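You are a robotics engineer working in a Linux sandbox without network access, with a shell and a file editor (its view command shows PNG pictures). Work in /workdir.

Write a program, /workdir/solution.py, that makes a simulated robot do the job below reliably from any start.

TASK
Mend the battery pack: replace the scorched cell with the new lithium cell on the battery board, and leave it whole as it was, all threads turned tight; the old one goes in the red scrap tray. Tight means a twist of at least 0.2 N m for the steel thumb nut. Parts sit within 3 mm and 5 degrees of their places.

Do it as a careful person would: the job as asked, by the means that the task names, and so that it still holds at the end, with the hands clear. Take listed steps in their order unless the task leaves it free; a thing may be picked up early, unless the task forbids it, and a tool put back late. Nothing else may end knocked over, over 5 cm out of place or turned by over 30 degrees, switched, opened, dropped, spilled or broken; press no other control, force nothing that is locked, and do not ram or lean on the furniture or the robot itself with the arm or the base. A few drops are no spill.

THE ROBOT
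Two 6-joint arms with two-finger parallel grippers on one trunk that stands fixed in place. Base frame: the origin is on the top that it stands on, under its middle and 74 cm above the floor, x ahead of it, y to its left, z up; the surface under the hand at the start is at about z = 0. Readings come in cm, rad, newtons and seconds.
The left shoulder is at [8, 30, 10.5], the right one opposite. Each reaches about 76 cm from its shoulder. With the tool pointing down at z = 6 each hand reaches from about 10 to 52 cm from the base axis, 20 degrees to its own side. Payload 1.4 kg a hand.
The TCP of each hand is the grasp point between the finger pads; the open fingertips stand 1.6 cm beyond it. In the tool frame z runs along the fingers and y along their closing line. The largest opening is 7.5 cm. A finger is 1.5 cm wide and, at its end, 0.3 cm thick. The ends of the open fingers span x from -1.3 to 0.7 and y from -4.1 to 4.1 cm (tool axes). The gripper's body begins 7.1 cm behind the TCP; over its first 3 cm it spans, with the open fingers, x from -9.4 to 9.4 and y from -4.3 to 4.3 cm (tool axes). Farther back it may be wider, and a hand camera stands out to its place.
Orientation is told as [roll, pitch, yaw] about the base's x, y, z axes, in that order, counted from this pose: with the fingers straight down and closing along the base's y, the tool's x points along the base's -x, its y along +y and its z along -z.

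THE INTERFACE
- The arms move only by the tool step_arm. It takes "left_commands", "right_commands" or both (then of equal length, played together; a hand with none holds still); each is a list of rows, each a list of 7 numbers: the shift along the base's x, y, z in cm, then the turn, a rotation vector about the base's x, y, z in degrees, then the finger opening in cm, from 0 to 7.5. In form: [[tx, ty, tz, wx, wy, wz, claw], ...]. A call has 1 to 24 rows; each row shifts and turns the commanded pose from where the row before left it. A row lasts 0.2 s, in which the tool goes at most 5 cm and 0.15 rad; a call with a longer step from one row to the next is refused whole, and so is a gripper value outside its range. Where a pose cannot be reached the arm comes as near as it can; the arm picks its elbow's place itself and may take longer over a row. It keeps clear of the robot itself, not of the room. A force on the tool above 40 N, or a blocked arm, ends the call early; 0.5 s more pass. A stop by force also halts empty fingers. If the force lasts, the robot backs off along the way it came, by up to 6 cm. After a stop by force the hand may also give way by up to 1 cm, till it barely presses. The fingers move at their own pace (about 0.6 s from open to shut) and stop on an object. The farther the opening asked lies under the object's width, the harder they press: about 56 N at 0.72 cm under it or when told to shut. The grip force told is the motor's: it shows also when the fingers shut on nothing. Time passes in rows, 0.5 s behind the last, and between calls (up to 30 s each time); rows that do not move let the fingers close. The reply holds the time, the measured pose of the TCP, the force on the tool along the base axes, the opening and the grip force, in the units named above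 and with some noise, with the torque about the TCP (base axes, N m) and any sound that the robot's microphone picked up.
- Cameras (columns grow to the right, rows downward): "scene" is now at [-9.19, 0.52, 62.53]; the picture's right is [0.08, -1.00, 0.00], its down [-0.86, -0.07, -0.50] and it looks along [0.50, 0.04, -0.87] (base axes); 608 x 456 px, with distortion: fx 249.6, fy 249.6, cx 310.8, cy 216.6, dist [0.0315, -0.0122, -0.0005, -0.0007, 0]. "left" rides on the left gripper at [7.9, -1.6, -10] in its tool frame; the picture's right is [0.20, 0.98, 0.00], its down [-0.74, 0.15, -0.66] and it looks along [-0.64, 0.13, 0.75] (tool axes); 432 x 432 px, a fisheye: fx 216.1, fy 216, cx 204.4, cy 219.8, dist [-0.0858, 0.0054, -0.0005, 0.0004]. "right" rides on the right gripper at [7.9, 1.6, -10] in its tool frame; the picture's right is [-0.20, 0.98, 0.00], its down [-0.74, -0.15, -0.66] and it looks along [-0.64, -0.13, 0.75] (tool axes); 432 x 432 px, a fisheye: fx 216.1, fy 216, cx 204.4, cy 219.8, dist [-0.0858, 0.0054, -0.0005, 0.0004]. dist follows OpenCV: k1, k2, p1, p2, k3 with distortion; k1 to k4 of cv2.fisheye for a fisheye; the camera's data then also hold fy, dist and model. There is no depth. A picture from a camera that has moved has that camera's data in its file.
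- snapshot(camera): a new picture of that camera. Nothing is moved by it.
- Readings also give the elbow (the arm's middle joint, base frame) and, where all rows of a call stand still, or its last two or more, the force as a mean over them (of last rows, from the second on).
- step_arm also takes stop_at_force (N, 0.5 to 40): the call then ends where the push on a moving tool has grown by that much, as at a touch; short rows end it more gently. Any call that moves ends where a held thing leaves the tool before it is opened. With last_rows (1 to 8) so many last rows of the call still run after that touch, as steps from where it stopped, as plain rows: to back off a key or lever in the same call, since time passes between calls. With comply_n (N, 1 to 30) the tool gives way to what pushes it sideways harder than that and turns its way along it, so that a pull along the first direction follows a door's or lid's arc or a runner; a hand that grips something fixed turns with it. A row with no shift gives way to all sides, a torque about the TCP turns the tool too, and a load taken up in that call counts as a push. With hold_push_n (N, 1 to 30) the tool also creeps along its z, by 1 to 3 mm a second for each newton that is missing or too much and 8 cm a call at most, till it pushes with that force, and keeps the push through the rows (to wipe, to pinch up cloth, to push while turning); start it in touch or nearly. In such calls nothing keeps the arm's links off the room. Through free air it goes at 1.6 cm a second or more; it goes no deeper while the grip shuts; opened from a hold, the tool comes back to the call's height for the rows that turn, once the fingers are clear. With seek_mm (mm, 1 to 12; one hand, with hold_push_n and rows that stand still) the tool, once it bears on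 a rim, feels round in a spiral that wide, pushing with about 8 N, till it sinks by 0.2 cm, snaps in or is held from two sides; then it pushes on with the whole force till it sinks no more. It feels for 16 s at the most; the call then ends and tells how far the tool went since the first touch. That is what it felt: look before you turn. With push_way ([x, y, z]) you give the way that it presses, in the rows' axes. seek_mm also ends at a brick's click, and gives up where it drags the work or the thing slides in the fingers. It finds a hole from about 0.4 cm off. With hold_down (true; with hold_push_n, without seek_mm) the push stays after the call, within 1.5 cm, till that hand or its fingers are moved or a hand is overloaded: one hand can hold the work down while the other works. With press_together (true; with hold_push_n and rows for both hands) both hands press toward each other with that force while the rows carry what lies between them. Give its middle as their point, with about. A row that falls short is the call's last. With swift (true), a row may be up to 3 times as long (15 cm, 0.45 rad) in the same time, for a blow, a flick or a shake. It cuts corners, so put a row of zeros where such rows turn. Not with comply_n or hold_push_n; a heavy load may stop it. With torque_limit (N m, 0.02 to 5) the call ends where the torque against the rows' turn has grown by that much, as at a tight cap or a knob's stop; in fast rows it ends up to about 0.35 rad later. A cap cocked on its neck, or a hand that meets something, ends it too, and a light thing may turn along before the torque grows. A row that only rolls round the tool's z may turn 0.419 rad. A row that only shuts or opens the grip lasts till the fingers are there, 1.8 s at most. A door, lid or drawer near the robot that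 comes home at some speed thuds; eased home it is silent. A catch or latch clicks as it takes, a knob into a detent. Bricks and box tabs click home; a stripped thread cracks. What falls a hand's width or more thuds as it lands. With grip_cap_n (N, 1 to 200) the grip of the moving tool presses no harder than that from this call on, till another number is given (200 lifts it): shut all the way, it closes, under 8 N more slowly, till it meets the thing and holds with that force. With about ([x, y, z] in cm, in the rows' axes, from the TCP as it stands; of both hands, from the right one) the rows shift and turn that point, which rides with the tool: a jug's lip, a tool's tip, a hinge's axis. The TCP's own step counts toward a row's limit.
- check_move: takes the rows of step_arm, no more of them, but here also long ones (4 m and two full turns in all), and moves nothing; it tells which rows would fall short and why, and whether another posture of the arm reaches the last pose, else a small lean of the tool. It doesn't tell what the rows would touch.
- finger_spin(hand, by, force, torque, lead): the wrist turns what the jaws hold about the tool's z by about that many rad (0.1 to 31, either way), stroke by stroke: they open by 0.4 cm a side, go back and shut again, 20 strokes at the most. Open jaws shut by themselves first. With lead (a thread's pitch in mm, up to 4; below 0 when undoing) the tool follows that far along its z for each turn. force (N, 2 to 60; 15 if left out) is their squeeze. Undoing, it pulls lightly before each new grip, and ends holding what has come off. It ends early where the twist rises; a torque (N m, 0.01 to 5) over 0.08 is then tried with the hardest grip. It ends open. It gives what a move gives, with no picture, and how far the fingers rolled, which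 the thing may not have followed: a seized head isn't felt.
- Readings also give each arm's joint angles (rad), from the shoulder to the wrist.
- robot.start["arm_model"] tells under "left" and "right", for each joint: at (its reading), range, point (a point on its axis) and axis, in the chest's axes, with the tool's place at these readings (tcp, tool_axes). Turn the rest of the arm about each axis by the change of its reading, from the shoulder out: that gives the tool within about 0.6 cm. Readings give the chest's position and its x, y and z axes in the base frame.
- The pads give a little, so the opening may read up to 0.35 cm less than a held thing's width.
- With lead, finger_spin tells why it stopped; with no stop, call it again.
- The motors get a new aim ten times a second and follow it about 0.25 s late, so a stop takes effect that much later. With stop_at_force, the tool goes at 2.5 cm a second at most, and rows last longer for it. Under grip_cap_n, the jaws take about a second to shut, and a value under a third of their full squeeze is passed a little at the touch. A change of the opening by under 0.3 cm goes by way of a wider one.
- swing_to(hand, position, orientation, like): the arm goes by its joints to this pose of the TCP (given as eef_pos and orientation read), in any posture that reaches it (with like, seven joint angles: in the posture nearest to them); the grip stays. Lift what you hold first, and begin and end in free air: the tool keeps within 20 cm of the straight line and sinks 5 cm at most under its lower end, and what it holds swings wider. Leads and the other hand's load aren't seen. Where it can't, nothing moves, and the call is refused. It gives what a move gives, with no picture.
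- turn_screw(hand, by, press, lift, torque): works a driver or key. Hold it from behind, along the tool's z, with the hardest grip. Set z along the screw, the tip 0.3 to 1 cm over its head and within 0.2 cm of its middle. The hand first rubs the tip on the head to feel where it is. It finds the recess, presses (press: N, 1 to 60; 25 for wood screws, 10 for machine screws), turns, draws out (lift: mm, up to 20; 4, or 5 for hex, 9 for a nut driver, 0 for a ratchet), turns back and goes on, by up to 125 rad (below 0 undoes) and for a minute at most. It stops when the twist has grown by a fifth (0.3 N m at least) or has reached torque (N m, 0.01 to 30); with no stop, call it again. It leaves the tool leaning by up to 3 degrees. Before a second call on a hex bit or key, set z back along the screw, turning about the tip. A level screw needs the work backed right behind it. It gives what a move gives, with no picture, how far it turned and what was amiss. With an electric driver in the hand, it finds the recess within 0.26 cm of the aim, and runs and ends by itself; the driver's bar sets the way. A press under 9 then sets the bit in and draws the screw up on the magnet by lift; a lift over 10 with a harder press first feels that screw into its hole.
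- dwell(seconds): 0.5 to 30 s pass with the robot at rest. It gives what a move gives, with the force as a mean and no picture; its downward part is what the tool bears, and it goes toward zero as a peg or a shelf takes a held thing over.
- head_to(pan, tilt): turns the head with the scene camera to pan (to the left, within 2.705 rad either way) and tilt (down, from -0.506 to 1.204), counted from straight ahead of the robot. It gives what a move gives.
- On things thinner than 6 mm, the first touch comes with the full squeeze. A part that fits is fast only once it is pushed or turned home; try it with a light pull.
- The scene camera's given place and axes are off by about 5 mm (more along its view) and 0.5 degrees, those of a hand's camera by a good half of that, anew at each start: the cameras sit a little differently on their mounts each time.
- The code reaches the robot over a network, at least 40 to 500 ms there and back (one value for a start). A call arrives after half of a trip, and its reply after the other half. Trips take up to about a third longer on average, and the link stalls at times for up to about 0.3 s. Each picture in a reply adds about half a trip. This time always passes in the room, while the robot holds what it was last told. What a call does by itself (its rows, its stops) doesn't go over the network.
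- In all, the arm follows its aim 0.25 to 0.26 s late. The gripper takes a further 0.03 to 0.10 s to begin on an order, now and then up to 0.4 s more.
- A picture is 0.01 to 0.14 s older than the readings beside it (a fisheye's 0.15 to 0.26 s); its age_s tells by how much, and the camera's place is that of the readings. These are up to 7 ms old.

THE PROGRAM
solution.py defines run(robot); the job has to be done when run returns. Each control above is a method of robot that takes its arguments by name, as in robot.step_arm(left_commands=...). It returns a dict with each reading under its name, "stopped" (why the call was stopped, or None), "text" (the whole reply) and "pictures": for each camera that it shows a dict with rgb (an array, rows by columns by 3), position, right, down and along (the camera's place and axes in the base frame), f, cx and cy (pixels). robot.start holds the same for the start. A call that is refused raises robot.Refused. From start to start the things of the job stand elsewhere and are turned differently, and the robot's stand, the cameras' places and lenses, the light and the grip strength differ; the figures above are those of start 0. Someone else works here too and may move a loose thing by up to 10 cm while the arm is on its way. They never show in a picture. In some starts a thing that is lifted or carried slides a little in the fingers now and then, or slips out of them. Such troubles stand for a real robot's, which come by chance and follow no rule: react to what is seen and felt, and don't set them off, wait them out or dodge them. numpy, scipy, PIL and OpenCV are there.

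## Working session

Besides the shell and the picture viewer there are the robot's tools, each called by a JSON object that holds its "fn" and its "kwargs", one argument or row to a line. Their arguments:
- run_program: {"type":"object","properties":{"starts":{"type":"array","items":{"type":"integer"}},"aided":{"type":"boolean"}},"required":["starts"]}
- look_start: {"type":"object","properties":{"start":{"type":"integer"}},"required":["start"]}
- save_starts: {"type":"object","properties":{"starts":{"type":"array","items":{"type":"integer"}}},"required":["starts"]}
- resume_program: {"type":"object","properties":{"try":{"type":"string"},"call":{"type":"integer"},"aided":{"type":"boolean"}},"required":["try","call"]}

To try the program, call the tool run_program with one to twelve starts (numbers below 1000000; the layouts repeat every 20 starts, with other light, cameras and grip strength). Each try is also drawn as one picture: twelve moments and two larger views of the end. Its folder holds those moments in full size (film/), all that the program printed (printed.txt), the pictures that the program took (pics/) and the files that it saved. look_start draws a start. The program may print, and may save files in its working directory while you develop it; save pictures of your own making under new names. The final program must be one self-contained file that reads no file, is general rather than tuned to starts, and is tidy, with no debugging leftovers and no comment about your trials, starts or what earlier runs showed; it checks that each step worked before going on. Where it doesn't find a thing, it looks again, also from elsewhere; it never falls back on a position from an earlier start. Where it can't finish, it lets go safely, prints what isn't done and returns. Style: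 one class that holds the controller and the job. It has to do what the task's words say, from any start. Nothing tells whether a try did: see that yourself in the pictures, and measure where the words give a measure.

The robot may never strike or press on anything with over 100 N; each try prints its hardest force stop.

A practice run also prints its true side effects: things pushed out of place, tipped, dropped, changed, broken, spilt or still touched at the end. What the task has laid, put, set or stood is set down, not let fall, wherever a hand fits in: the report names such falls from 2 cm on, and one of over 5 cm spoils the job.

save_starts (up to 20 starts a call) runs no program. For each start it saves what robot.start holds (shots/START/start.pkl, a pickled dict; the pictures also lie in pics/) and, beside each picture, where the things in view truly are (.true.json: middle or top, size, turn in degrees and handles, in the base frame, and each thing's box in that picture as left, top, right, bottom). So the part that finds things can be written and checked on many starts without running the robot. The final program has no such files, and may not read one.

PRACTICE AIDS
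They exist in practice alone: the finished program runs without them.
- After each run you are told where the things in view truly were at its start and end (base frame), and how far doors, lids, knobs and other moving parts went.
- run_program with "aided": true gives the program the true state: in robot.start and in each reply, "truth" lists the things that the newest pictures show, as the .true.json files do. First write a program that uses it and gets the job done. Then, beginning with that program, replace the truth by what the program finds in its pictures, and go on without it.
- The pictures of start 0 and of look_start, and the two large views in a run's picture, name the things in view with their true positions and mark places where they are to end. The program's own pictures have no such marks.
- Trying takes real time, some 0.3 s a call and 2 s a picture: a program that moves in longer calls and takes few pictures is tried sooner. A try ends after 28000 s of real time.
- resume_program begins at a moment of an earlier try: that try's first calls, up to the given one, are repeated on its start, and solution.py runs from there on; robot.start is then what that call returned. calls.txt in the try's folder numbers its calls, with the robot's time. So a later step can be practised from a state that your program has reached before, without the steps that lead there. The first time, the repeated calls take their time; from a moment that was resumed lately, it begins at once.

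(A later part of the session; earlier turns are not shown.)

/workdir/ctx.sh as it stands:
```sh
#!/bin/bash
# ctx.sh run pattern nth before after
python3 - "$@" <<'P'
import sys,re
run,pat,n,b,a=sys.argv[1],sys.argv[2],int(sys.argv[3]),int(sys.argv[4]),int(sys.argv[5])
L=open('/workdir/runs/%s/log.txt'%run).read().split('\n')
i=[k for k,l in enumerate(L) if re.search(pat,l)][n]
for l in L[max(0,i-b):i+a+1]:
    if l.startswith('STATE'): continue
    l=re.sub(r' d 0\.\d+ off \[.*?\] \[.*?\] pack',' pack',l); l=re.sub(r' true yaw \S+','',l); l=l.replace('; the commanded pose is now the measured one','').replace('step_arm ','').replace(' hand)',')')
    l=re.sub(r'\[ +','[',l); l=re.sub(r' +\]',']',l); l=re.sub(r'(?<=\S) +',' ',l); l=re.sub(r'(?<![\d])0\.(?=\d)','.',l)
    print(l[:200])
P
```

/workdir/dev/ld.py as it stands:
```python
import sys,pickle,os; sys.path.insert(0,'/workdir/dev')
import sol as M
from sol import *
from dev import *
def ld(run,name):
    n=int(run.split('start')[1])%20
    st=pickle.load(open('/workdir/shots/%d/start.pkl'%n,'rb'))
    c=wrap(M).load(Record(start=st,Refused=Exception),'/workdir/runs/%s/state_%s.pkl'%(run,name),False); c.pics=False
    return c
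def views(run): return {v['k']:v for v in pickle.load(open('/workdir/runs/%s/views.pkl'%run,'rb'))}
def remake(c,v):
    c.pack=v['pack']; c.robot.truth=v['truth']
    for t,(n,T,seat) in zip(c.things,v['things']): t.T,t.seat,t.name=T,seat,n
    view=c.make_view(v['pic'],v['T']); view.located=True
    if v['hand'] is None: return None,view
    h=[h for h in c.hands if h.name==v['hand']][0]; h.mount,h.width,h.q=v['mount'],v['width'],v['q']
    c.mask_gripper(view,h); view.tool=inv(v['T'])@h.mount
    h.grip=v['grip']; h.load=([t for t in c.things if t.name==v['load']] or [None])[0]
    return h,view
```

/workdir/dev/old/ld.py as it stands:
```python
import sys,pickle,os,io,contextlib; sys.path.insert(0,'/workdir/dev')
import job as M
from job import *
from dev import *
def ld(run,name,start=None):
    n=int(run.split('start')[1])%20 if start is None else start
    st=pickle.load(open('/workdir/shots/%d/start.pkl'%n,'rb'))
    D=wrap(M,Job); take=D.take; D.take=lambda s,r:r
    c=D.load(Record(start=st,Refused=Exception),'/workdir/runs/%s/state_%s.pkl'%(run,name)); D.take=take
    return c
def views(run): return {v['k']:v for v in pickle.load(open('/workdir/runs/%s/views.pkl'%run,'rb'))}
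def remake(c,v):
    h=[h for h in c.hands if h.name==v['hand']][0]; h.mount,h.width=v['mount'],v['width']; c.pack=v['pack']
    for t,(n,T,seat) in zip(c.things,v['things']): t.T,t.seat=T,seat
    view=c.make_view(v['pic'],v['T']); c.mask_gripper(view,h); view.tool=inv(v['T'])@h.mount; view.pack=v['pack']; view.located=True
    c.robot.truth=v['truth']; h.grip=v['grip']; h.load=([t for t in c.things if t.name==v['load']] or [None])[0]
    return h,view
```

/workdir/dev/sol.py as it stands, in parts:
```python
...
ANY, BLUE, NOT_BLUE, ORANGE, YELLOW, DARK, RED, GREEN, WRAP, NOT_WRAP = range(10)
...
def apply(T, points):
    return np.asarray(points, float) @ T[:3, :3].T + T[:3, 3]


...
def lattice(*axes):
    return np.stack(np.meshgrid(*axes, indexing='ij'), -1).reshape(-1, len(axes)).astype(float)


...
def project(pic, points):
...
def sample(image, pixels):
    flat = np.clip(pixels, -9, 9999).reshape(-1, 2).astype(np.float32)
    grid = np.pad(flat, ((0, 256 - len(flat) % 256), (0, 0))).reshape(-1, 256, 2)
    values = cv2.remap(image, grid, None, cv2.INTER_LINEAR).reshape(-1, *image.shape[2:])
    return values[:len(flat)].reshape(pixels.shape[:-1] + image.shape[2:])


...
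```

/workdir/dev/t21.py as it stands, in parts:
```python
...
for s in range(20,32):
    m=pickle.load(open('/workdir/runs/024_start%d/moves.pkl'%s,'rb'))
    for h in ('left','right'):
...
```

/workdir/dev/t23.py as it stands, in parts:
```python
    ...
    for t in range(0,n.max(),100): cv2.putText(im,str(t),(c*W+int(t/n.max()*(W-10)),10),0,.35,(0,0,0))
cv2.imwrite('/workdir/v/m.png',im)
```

{"fn": "run_program", "kwargs": {
  "starts": [23,24,25,26,29,30],
  "aided": true
}}

```text
start 23: the program ran to its end; ended at 183 s after 105 calls; force stops 0; side effects: none; picture: runs/025_start23/film.png
truly, at the start (base frame, cm): lithium cell middle [27.0, -9.4, 5.5], turned -90.0 degrees; lithium cell middle [27.0, -11.8, 5.5], turned -90.0 degrees; lithium cell middle [19.6, -19.2, 4.3], turned 44.0 degrees; lithium cell middle [27.0, -16.6, 5.5], turned -90.0 degrees; contact bar middle [27.0, -13.0, 9.2], turned -90.0 degrees; steel thumb nut middle [27.0, -6.2, 10.4], turned -90.0 degrees; steel thumb nut middle [27.0, -19.8, 10.4], turned -90.0 degrees; scorched cell middle [27.0, -14.2, 5.5], turned -90.0 degrees; scrap top [28.0, 11.0, 1.4], turned -90.0 degrees; battery board middle [30.0, -13.0, 1.3], turned -90.0 degrees; cell holder middle [27.0, -13.0, 5.8], turned -90.0 degrees; red scrap tray middle [28.0, 11.0, 2.4], turned -90.0 degrees; battery leaflet middle [60.0, -14.9, 13.3], turned -89.0 degrees; blue t-shirt middle [31.7, 60.7, 3.2], its own corners (two of the hem, then the upper outer ends) [[29.5, 58.1, 0.1], [30.4, 64.4, 0.1], [29.4, 69.7, 0.1], [35.6, 57.2, 0.1]], the middle of its top edge [32.8, 62.7, 5.8], 18% lying open
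truly, at the end (base frame, cm): lithium cell middle [26.9, -9.4, 5.5], turned -90.0 degrees; lithium cell middle [26.9, -11.8, 5.5], turned -90.0 degrees; lithium cell middle [19.6, -19.2, 4.3], turned 44.0 degrees; lithium cell middle [26.9, -16.6, 5.5], turned -90.0 degrees; contact bar middle [26.9, -13.0, 9.2], turned -90.0 degrees; steel thumb nut middle [26.9, -6.2, 10.4], turned -110.0 degrees; steel thumb nut middle [26.9, -19.8, 10.4], turned -113.0 degrees; scorched cell middle [26.9, -14.2, 5.5], turned -90.0 degrees; scrap top [28.0, 11.0, 1.4], turned -90.0 degrees; battery board middle [30.0, -13.0, 1.3], turned -90.0 degrees; cell holder middle [26.9, -13.0, 5.8], turned -90.0 degrees; battery leaflet middle [60.0, -14.9, 13.3], turned -89.0 degrees; red scrap tray middle [28.0, 11.0, 2.4], turned -90.0 degrees; blue t-shirt middle [31.7, 60.7, 3.2], its own corners (two of the hem, then the upper outer ends) [[29.5, 58.1, 0.1], [30.4, 64.4, 0.1], [29.4, 69.7, 0.1], [35.6, 57.2, 0.1]], the middle of its top edge [32.8, 62.7, 5.8], 18% lying open

start 24: the program ran to its end; ended at 233 s after 131 calls; force stops 0; side effects: none; picture: runs/025_start24/film.png
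truly, at the start (base frame, cm): lithium cell middle [32.0, 5.6, 5.5], turned -90.0 degrees; lithium cell middle [32.0, 3.2, 5.5], turned -90.0 degrees; lithium cell middle [28.4, -23.0, 4.3], turned 14.0 degrees; lithium cell middle [32.0, -1.6, 5.5], turned -90.0 degrees; contact bar middle [32.0, 2.0, 9.2], turned -90.0 degrees; steel thumb nut middle [32.0, 8.8, 10.4], turned -90.0 degrees; steel thumb nut middle [32.0, -4.8, 10.4], turned -90.0 degrees; scorched cell middle [32.0, 0.8, 5.5], turned -90.0 degrees; scrap top [33.0, 26.0, 1.4], turned -90.0 degrees; red scrap tray middle [33.0, 26.0, 2.4], turned -90.0 degrees; cell holder middle [32.0, 2.0, 5.8], turned -90.0 degrees; battery board middle [35.0, 2.0, 1.3], turned -90.0 degrees; battery leaflet middle [66.0, 5.0, 13.3], turned -88.0 degrees
truly, at the end (base frame, cm): lithium cell middle [31.6, 5.7, 5.5], turned -88.0 degrees; lithium cell middle [31.7, 3.3, 5.5], turned -88.0 degrees; lithium cell middle [28.4, -23.0, 4.3], turned 14.0 degrees; lithium cell middle [31.8, -1.5, 5.5], turned -88.0 degrees; contact bar middle [31.7, 2.1, 9.2], turned -88.0 degrees; steel thumb nut middle [31.5, 8.9, 10.4], turned -122.0 degrees; steel thumb nut middle [31.9, -4.7, 10.4], turned -110.0 degrees; scorched cell middle [31.8, 0.9, 5.5], turned -88.0 degrees; scrap top [33.0, 26.0, 1.4], turned -90.0 degrees; red scrap tray middle [33.0, 26.0, 2.4], turned -90.0 degrees; cell holder middle [31.7, 2.1, 5.8], turned -88.0 degrees; battery board middle [35.0, 2.0, 1.3], turned -90.0 degrees; battery leaflet middle [66.0, 5.0, 13.3], turned -88.0 degrees

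start 25: the program ran to its end; ended at 227 s after 127 calls; force stops 0; side effects: none; picture: runs/025_start25/film.png
truly, at the start (base frame, cm): lithium cell middle [32.0, -4.4, 5.5], turned -90.0 degrees; lithium cell middle [32.0, -6.8, 5.5], turned -90.0 degrees; lithium cell middle [30.4, -36.4, 4.3], turned -90.0 degrees; lithium cell middle [32.0, -11.6, 5.5], turned -90.0 degrees; contact bar middle [32.0, -8.0, 9.2], turned -90.0 degrees; steel thumb nut middle [32.0, -1.2, 10.4], turned -90.0 degrees; steel thumb nut middle [32.0, -14.8, 10.4], turned -90.0 degrees; scorched cell middle [32.0, -9.2, 5.5], turned -90.0 degrees; scrap top [33.0, 16.0, 1.4], turned -90.0 degrees; red scrap tray middle [33.0, 16.0, 2.4], turned -90.0 degrees; battery board middle [35.0, -8.0, 1.3], turned -90.0 degrees; cell holder middle [32.0, -8.0, 5.8], turned -90.0 degrees; battery leaflet middle [65.1, -1.4, 13.3], turned -89.0 degrees; blue t-shirt middle [36.7, 65.7, 3.2], its own corners (two of the hem, then the upper outer ends) [[34.5, 63.1, 0.1], [35.4, 69.4, 0.1], [34.4, 74.7, 0.1], [40.6, 62.2, 0.1]], the middle of its top edge [37.8, 67.7, 5.8], 18% lying open
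truly, at the end (base frame, cm): lithium cell middle [31.9, -4.5, 5.5], turned -89.0 degrees; lithium cell middle [32.0, -6.9, 5.5], turned -89.0 degrees; lithium cell middle [30.4, -36.4, 4.3], turned -90.0 degrees; lithium cell middle [32.1, -11.7, 5.5], turned -89.0 degrees; contact bar middle [32.0, -8.1, 9.2], turned -89.0 degrees; steel thumb nut middle [31.9, -1.3, 10.4], turned -112.0 degrees; steel thumb nut middle [32.2, -14.9, 10.4], turned -109.0 degrees; scorched cell middle [32.0, -9.3, 5.5], turned -89.0 degrees; scrap top [33.0, 16.0, 1.4], turned -90.0 degrees; red scrap tray middle [33.0, 16.0, 2.4], turned -90.0 degrees; battery board middle [35.0, -8.0, 1.3], turned -90.0 degrees; cell holder middle [32.0, -8.1, 5.8], turned -89.0 degrees; battery leaflet middle [65.1, -1.4, 13.3], turned -89.0 degrees; blue t-shirt middle [36.7, 65.7, 3.2], its own corners (two of the hem, then the upper outer ends) [[34.5, 63.1, 0.1], [35.4, 69.4, 0.1], [34.4, 74.7, 0.1], [40.6, 62.2, 0.1]], the middle of its top edge [37.8, 67.7, 5.8], 18% lying open

start 26: the program ran to its end; ended at 212 s after 131 calls; force stops 0; side effects: none; picture: runs/025_start26/film.png
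truly, at the start (base frame, cm): lithium cell middle [32.0, 5.6, 5.5], turned -90.0 degrees; lithium cell middle [32.0, 3.2, 5.5], turned -90.0 degrees; lithium cell middle [27.7, -15.4, 4.3], turned -80.0 degrees; lithium cell middle [32.0, -1.6, 5.5], turned -90.0 degrees; contact bar middle [32.0, 2.0, 9.2], turned -90.0 degrees; steel thumb nut middle [32.0, 8.8, 10.4], turned -90.0 degrees; steel thumb nut middle [32.0, -4.8, 10.4], turned -90.0 degrees; scorched cell middle [32.0, 0.8, 5.5], turned -90.0 degrees; scrap top [33.0, 26.0, 1.4], turned -90.0 degrees; red scrap tray middle [33.0, 26.0, 2.4], turned -90.0 degrees; cell holder middle [32.0, 2.0, 5.8], turned -90.0 degrees; battery board middle [35.0, 2.0, 1.3], turned -90.0 degrees; battery leaflet middle [65.8, 3.3, 13.3], turned -92.0 degrees
truly, at the end (base frame, cm): lithium cell middle [31.7, 5.6, 5.5], turned -87.0 degrees; lithium cell middle [31.8, 3.2, 5.5], turned -87.0 degrees; lithium cell middle [27.7, -15.4, 4.3], turned -81.0 degrees; lithium cell middle [32.1, -1.6, 5.5], turned -87.0 degrees; contact bar middle [31.9, 2.0, 9.2], turned -87.0 degrees; steel thumb nut middle [31.6, 8.8, 10.4], turned -122.0 degrees; steel thumb nut middle [32.2, -4.8, 10.4], turned -107.0 degrees; scorched cell middle [32.0, 0.8, 5.5], turned -87.0 degrees; scrap top [33.0, 26.0, 1.4], turned -90.0 degrees; red scrap tray middle [33.0, 26.0, 2.4], turned -90.0 degrees; cell holder middle [31.9, 2.0, 5.8], turned -87.0 degrees; battery board middle [35.0, 2.0, 1.3], turned -90.0 degrees; battery leaflet middle [65.8, 3.3, 13.3], turned -92.0 degrees

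start 29: the program ran to its end; ended at 208 s after 116 calls; force stops 0; side effects: none; picture: runs/025_start29/film.png
truly, at the start (base frame, cm): lithium cell middle [27.0, 5.6, 5.5], turned -90.0 degrees; lithium cell middle [27.0, 3.2, 5.5], turned -90.0 degrees; lithium cell middle [17.1, -17.5, 4.3], turned -125.0 degrees; lithium cell middle [27.0, -1.6, 5.5], turned -90.0 degrees; contact bar middle [27.0, 2.0, 9.2], turned -90.0 degrees; steel thumb nut middle [27.0, 8.8, 10.4], turned -90.0 degrees; steel thumb nut middle [27.0, -4.8, 10.4], turned -90.0 degrees; scorched cell middle [27.0, 0.8, 5.5], turned -90.0 degrees; scrap top [28.0, 26.0, 1.4], turned -90.0 degrees; red scrap tray middle [28.0, 26.0, 2.4], turned -90.0 degrees; battery leaflet middle [60.1, 6.4, 13.3], turned -88.0 degrees; battery board middle [30.0, 2.0, 1.3], turned -90.0 degrees; cell holder middle [27.0, 2.0, 5.8], turned -90.0 degrees
truly, at the end (base frame, cm): lithium cell middle [26.6, 5.7, 5.5], turned -88.0 degrees; lithium cell middle [26.7, 3.3, 5.5], turned -88.0 degrees; lithium cell middle [17.1, -17.5, 4.3], turned -125.0 degrees; lithium cell middle [26.8, -1.5, 5.5], turned -88.0 degrees; contact bar middle [26.7, 2.1, 9.2], turned -88.0 degrees; steel thumb nut middle [26.5, 8.9, 10.4], turned -111.0 degrees; steel thumb nut middle [26.9, -4.7, 10.4], turned -110.0 degrees; scorched cell middle [26.8, 0.9, 5.5], turned -88.0 degrees; scrap top [28.0, 26.0, 1.4], turned -90.0 degrees; red scrap tray middle [28.0, 26.0, 2.4], turned -90.0 degrees; battery leaflet middle [60.1, 6.4, 13.3], turned -88.0 degrees; battery board middle [30.0, 2.0, 1.3], turned -90.0 degrees; cell holder middle [26.7, 2.1, 5.8], turned -88.0 degrees

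start 30: the program ran to its end; ended at 212 s after 129 calls; force stops 0; side effects: none; picture: runs/025_start30/film.png
truly, at the start (base frame, cm): lithium cell middle [32.0, 0.6, 5.5], turned -90.0 degrees; lithium cell middle [32.0, -1.8, 5.5], turned -90.0 degrees; lithium cell middle [25.6, -17.1, 4.3], turned 121.0 degrees; lithium cell middle [32.0, -6.6, 5.5], turned -90.0 degrees; contact bar middle [32.0, -3.0, 9.2], turned -90.0 degrees; steel thumb nut middle [32.0, 3.8, 10.4], turned -90.0 degrees; steel thumb nut middle [32.0, -9.8, 10.4], turned -90.0 degrees; scorched cell middle [32.0, -4.2, 5.5], turned -90.0 degrees; scrap top [33.0, 21.0, 1.4], turned -90.0 degrees; red scrap tray middle [33.0, 21.0, 2.4], turned -90.0 degrees; battery board middle [35.0, -3.0, 1.3], turned -90.0 degrees; cell holder middle [32.0, -3.0, 5.8], turned -90.0 degrees; battery leaflet middle [65.1, -3.8, 13.3], turned -88.0 degrees; blue t-shirt middle [36.7, 70.7, 3.2], its own corners (two of the hem, then the upper outer ends) [[34.5, 68.1, 0.1], [35.4, 74.4, 0.1], [34.4, 79.7, 0.1], [40.6, 67.2, 0.1]], the middle of its top edge [37.8, 72.7, 5.8], 18% lying open
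truly, at the end (base frame, cm): lithium cell middle [31.5, 0.7, 5.5], turned -87.0 degrees; lithium cell middle [31.7, -1.7, 5.5], turned -87.0 degrees; lithium cell middle [25.6, -17.1, 4.3], turned 121.0 degrees; lithium cell middle [31.9, -6.5, 5.5], turned -87.0 degrees; contact bar middle [31.7, -2.9, 9.2], turned -87.0 degrees; steel thumb nut middle [31.4, 3.8, 10.4], turned -111.0 degrees; steel thumb nut middle [32.1, -9.7, 10.4], turned -109.0 degrees; scorched cell middle [31.8, -4.1, 5.5], turned -87.0 degrees; scrap top [33.0, 21.0, 1.4], turned -90.0 degrees; red scrap tray middle [33.0, 21.0, 2.4], turned -90.0 degrees; battery board middle [35.0, -3.0, 1.3], turned -90.0 degrees; cell holder middle [31.7, -2.9, 5.8], turned -87.0 degrees; battery leaflet middle [65.1, -3.8, 13.3], turned -88.0 degrees; blue t-shirt middle [36.7, 70.7, 3.2], its own corners (two of the hem, then the upper outer ends) [[34.5, 68.1, 0.1], [35.4, 74.4, 0.1], [34.4, 79.7, 0.1], [40.6, 67.2, 0.1]], the middle of its top edge [37.8, 72.7, 5.8], 18% lying open
```

```bash
cd /workdir; for s in 24 26; do ./ctx.sh 025_start$s 'TIGHT' -1 14 0 | cut -c1-140 | grep -v look; done; for s in 23 25 29 30; do grep -B2 TIGHT runs/025_start$s/log.txt | cut -c1-100 | sed 's/  */ /g' | grep -v '^--'; done
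```

```text
   trim [-.07 -.1 .17] -> [.03 -.01 .17 0.] in 1
   stroke True turns .43 F [.6 .4 7.3] M [.08 .15 .04] w 2.58 g 21.5 # 92
   trim [.31 -.48 .3] -> [-.06 -.02 .18 0.] in 4
   stroke True turns -.10 F [0. .2 9.5] M [.2 .38 .25] w 2.58 g 22.3 # 104
   trim [.09 -.18 .16] -> [-.09 .03 .11 0.] in 4
   #115 {'torque_limit': .15} | stopped in row 5 (left): the torque grew by the amount asked | | w 2.6 g 21.4 F [.6, -.4, .4] M [.08, .0, -.
   stroke False turns -.16 F [.5 .3 -.6] M [.05 .04 -.14] w 2.59 g 20.0 # 116
   trim [.23 -.06 .12] -> [.02 -.11 .11 0.] in 3
   press 9 -.11 F [.5 .1 15.7] # 125
   stroke True turns -.16 F [-2.2 -2. 16.1] M [.3 -.31 .42] w 2.53 g 57.6 # 126
   stroke True turns -.16 F [-.6 -2.6 2.5] M [.21 -.16 .3] w 2.53 g 57.9 # 127
TIGHT True turns -.16 -.16
   trim [.02 .01 .2] -> [.02 .01 .2 0.] in 0
   stroke True turns .42 F [.1 .6 5.8] M [.03 .02 .06] w 2.59 g 21.9 # 94
   trim [.13 -.29 .23] -> [.05 -.09 .2 0.] in 1
   stroke True turns -.11 F [.5 .7 6.5] M [.02 .14 .21] w 2.57 g 20.7 # 103
   trim [.12 -.08 .29] -> [-.08 .05 .04 0.] in 4
   #114 {'torque_limit': .15} | stopped in row 4 (left): the torque grew by the amount asked | | w 2.57 g 20.8 F [1.2, .0, .1] M [-.04, -.05
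   stroke False turns -.15 F [.1 .8 -.4] M [-.04 -.04 -.13] w 2.52 g 20.5 # 115
   trim [.06 -.12 -.02] -> [.02 -.11 -.04 0.] in 4
   press 9 -.08 F [.5 -.8 13.9] # 125
   stroke True turns -.15 F [-1. -.5 12.] M [.17 -.31 .42] w 2.55 g 55.9 # 126
   stroke True turns -.15 F [-.4 -1.3 .6] M [.21 -.17 .27] w 2.55 g 55.7 # 127
TIGHT True turns -.15 -.15
 stroke True turns -0.11 F [ 0.8 0.9 12.6] M [-0.08 -0.04 0.4 ] w 2.59 g 56.7 # 52
 stroke True turns -0.11 F [-0.8 0.2 2.2] M [-0.21 -0.1 0.29] w 2.59 g 57.4 # 53
TIGHT True turns -0.09 -0.11
 stroke True turns -0.08 F [ 1.5 0.2 15.4] M [0.08 0.04 0.4 ] w 2.59 g 56.7 # 100
 stroke True turns -0.08 F [1.6 0.2 1.9] M [0.05 0.15 0.2 ] w 2.59 g 57.4 # 101
TIGHT True turns -0.07 -0.08
 stroke True turns -0.10 F [-1.6 0.1 13.6] M [ 0.03 -0.11 0.39] w 2.56 g 58.5 # 61
 stroke True turns -0.10 F [ 0.6 -0.5 1.3] M [0.16 0.06 0.26] w 2.56 g 57.8 # 62
TIGHT True turns -0.08 -0.10
 stroke True turns -0.08 F [-0.3 0.7 11.7] M [ 0.1 -0.05 0.4 ] w 2.54 g 58.3 # 122
 stroke True turns -0.08 F [-1.1 1.6 2.3] M [-0.17 -0.19 0.26] w 2.54 g 57.7 # 123
TIGHT True turns -0.05 -0.08
 stroke True turns -0.09 F [ 0.9 -0.2 13.7] M [-0.08 0.04 0.42] w 2.53 g 55.7 # 58
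 stroke True turns -0.09 F [ 1.5 -0.2 2.7] M [-0.07 0.08 0.24] w 2.53 g 56.2 # 59
TIGHT True turns -0.05 -0.09
 stroke True turns -0.07 F [ 0.2 0. 14.9] M [-0.03 -0.03 0.42] w 2.53 g 55.7 # 111
 stroke True turns -0.07 F [0.1 0.2 0.9] M [ 0.12 -0.01 0.21] w 2.53 g 56.1 # 112
TIGHT True turns -0.05 -0.07
 stroke True turns -0.06 F [ 0. -0.4 12.5] M [ 0.14 -0.08 0.39] w 2.53 g 50.0 # 57
 stroke True turns -0.07 F [-1. 0.5 0.6] M [-0.1 -0.09 0.22] w 2.53 g 49.5 # 58
TIGHT True turns -0.06 -0.07
 stroke True turns -0.16 F [-0.4 0. 12.9] M [ 0.05 -0.01 0.4 ] w 2.52 g 50.6 # 124
 stroke True turns -0.16 F [-0.5 -0.1 0.8] M [ 0.09 -0.03 0.19] w 2.52 g 50.0 # 125
TIGHT True turns -0.13 -0.16
```

```bash
cd /workdir; cat > dev/t24.py <<'E'
from ld import *
ims=[]
for s in (20,22,23,26,29,31):
    run='024_start%d'%s; V=views(run); c=ld(run,'scrap')
    v=[v for v in V.values() if v.get('load')=='scorched cell'][1]
    h,view=remake(c,v); T=view.tool@h.grip
    u=project(view.pic,apply(view.T,T[:3,3])).astype(int)
    cut=lambda a:a[max(0,u[1]-65):u[1]+65,u[0]-25:u[0]+25]
    g=lambda k:np.repeat(view.maps[k][...,None],3,2)*255
    row=np.hstack([cut(np.clip(view.rgb*1.3,0,255)[...,::-1]),cut(g(DARK)),cut(g(RED)),cut(g(GREEN))]); ims.append(cv2.resize(row,(400,260)))
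    pts=apply(T,lattice([0],[0],[-3,-2,-1,0,1,2.5])); print(s,sample(view.log,project(view.pic,apply(view.T,pts))).round(1).tolist())
cv2.imwrite('/workdir/v/m.png',np.vstack([np.hstack(ims[:3]),np.hstack(ims[3:])]))
E
cd dev; python3 t24.py | sed 's/, /,/g'
```

```text
20 [[-0.800000011920929,-1.100000023841858,-1.5],[-1.5,-1.7000000476837158,-1.899999976158142],[-1.5,-1.7000000476837158,-2.0],[-0.800000011920929,-1.2999999523162842,-1.7999999523162842],[-0.5,-0.699999988079071,-1.2999999523162842],[-0.0,-1.2000000476837158,-1.399999976158142]]
22 [[-0.4000000059604645,-0.699999988079071,-1.2999999523162842],[-1.399999976158142,-1.600000023841858,-1.7999999523162842],[-1.2999999523162842,-1.5,-1.7999999523162842],[-0.6000000238418579,-1.100000023841858,-1.7000000476837158],[-0.30000001192092896,-0.4000000059604645,-1.0],[0.20000000298023224,-1.0,-1.2000000476837158]]
23 [[-0.6000000238418579,-0.800000011920929,-1.100000023841858],[-1.399999976158142,-1.399999976158142,-1.5],[-1.2999999523162842,-1.5,-1.600000023841858],[-1.2000000476837158,-1.399999976158142,-1.7000000476837158],[-1.100000023841858,-0.4000000059604645,-0.800000011920929],[-0.10000000149011612,-1.399999976158142,-1.600000023841858]]
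26 [[-0.5,-0.800000011920929,-1.399999976158142],[-1.600000023841858,-1.7000000476837158,-2.0],[-1.5,-1.7000000476837158,-2.0999999046325684],[-0.6000000238418579,-1.2000000476837158,-1.7999999523162842],[-0.4000000059604645,-0.6000000238418579,-1.2999999523162842],[0.10000000149011612,-1.600000023841858,-2.0]]
29 [[-0.6000000238418579,-0.800000011920929,-1.2000000476837158],[-1.2999999523162842,-1.399999976158142,-1.600000023841858],[-1.399999976158142,-1.5,-1.7000000476837158],[-0.5,-1.0,-1.600000023841858],[-0.4000000059604645,-0.20000000298023224,-0.699999988079071],[0.0,-0.8999999761581421,-1.100000023841858]]
31 [[-0.30000001192092896,-0.4000000059604645,-0.8999999761581421],[-1.2999999523162842,-1.399999976158142,-1.5],[-1.2999999523162842,-1.5,-1.600000023841858],[-1.100000023841858,-1.399999976158142,-1.7000000476837158],[-0.800000011920929,0.10000000149011612,-0.30000001192092896],[0.4000000059604645,-0.699999988079071,-0.8999999761581421]][ WARN:0@0.947] global loadsave.cpp:1063 imwrite_ Unsupported depth image for selected encoder is fallbacked to CV_8U.
```

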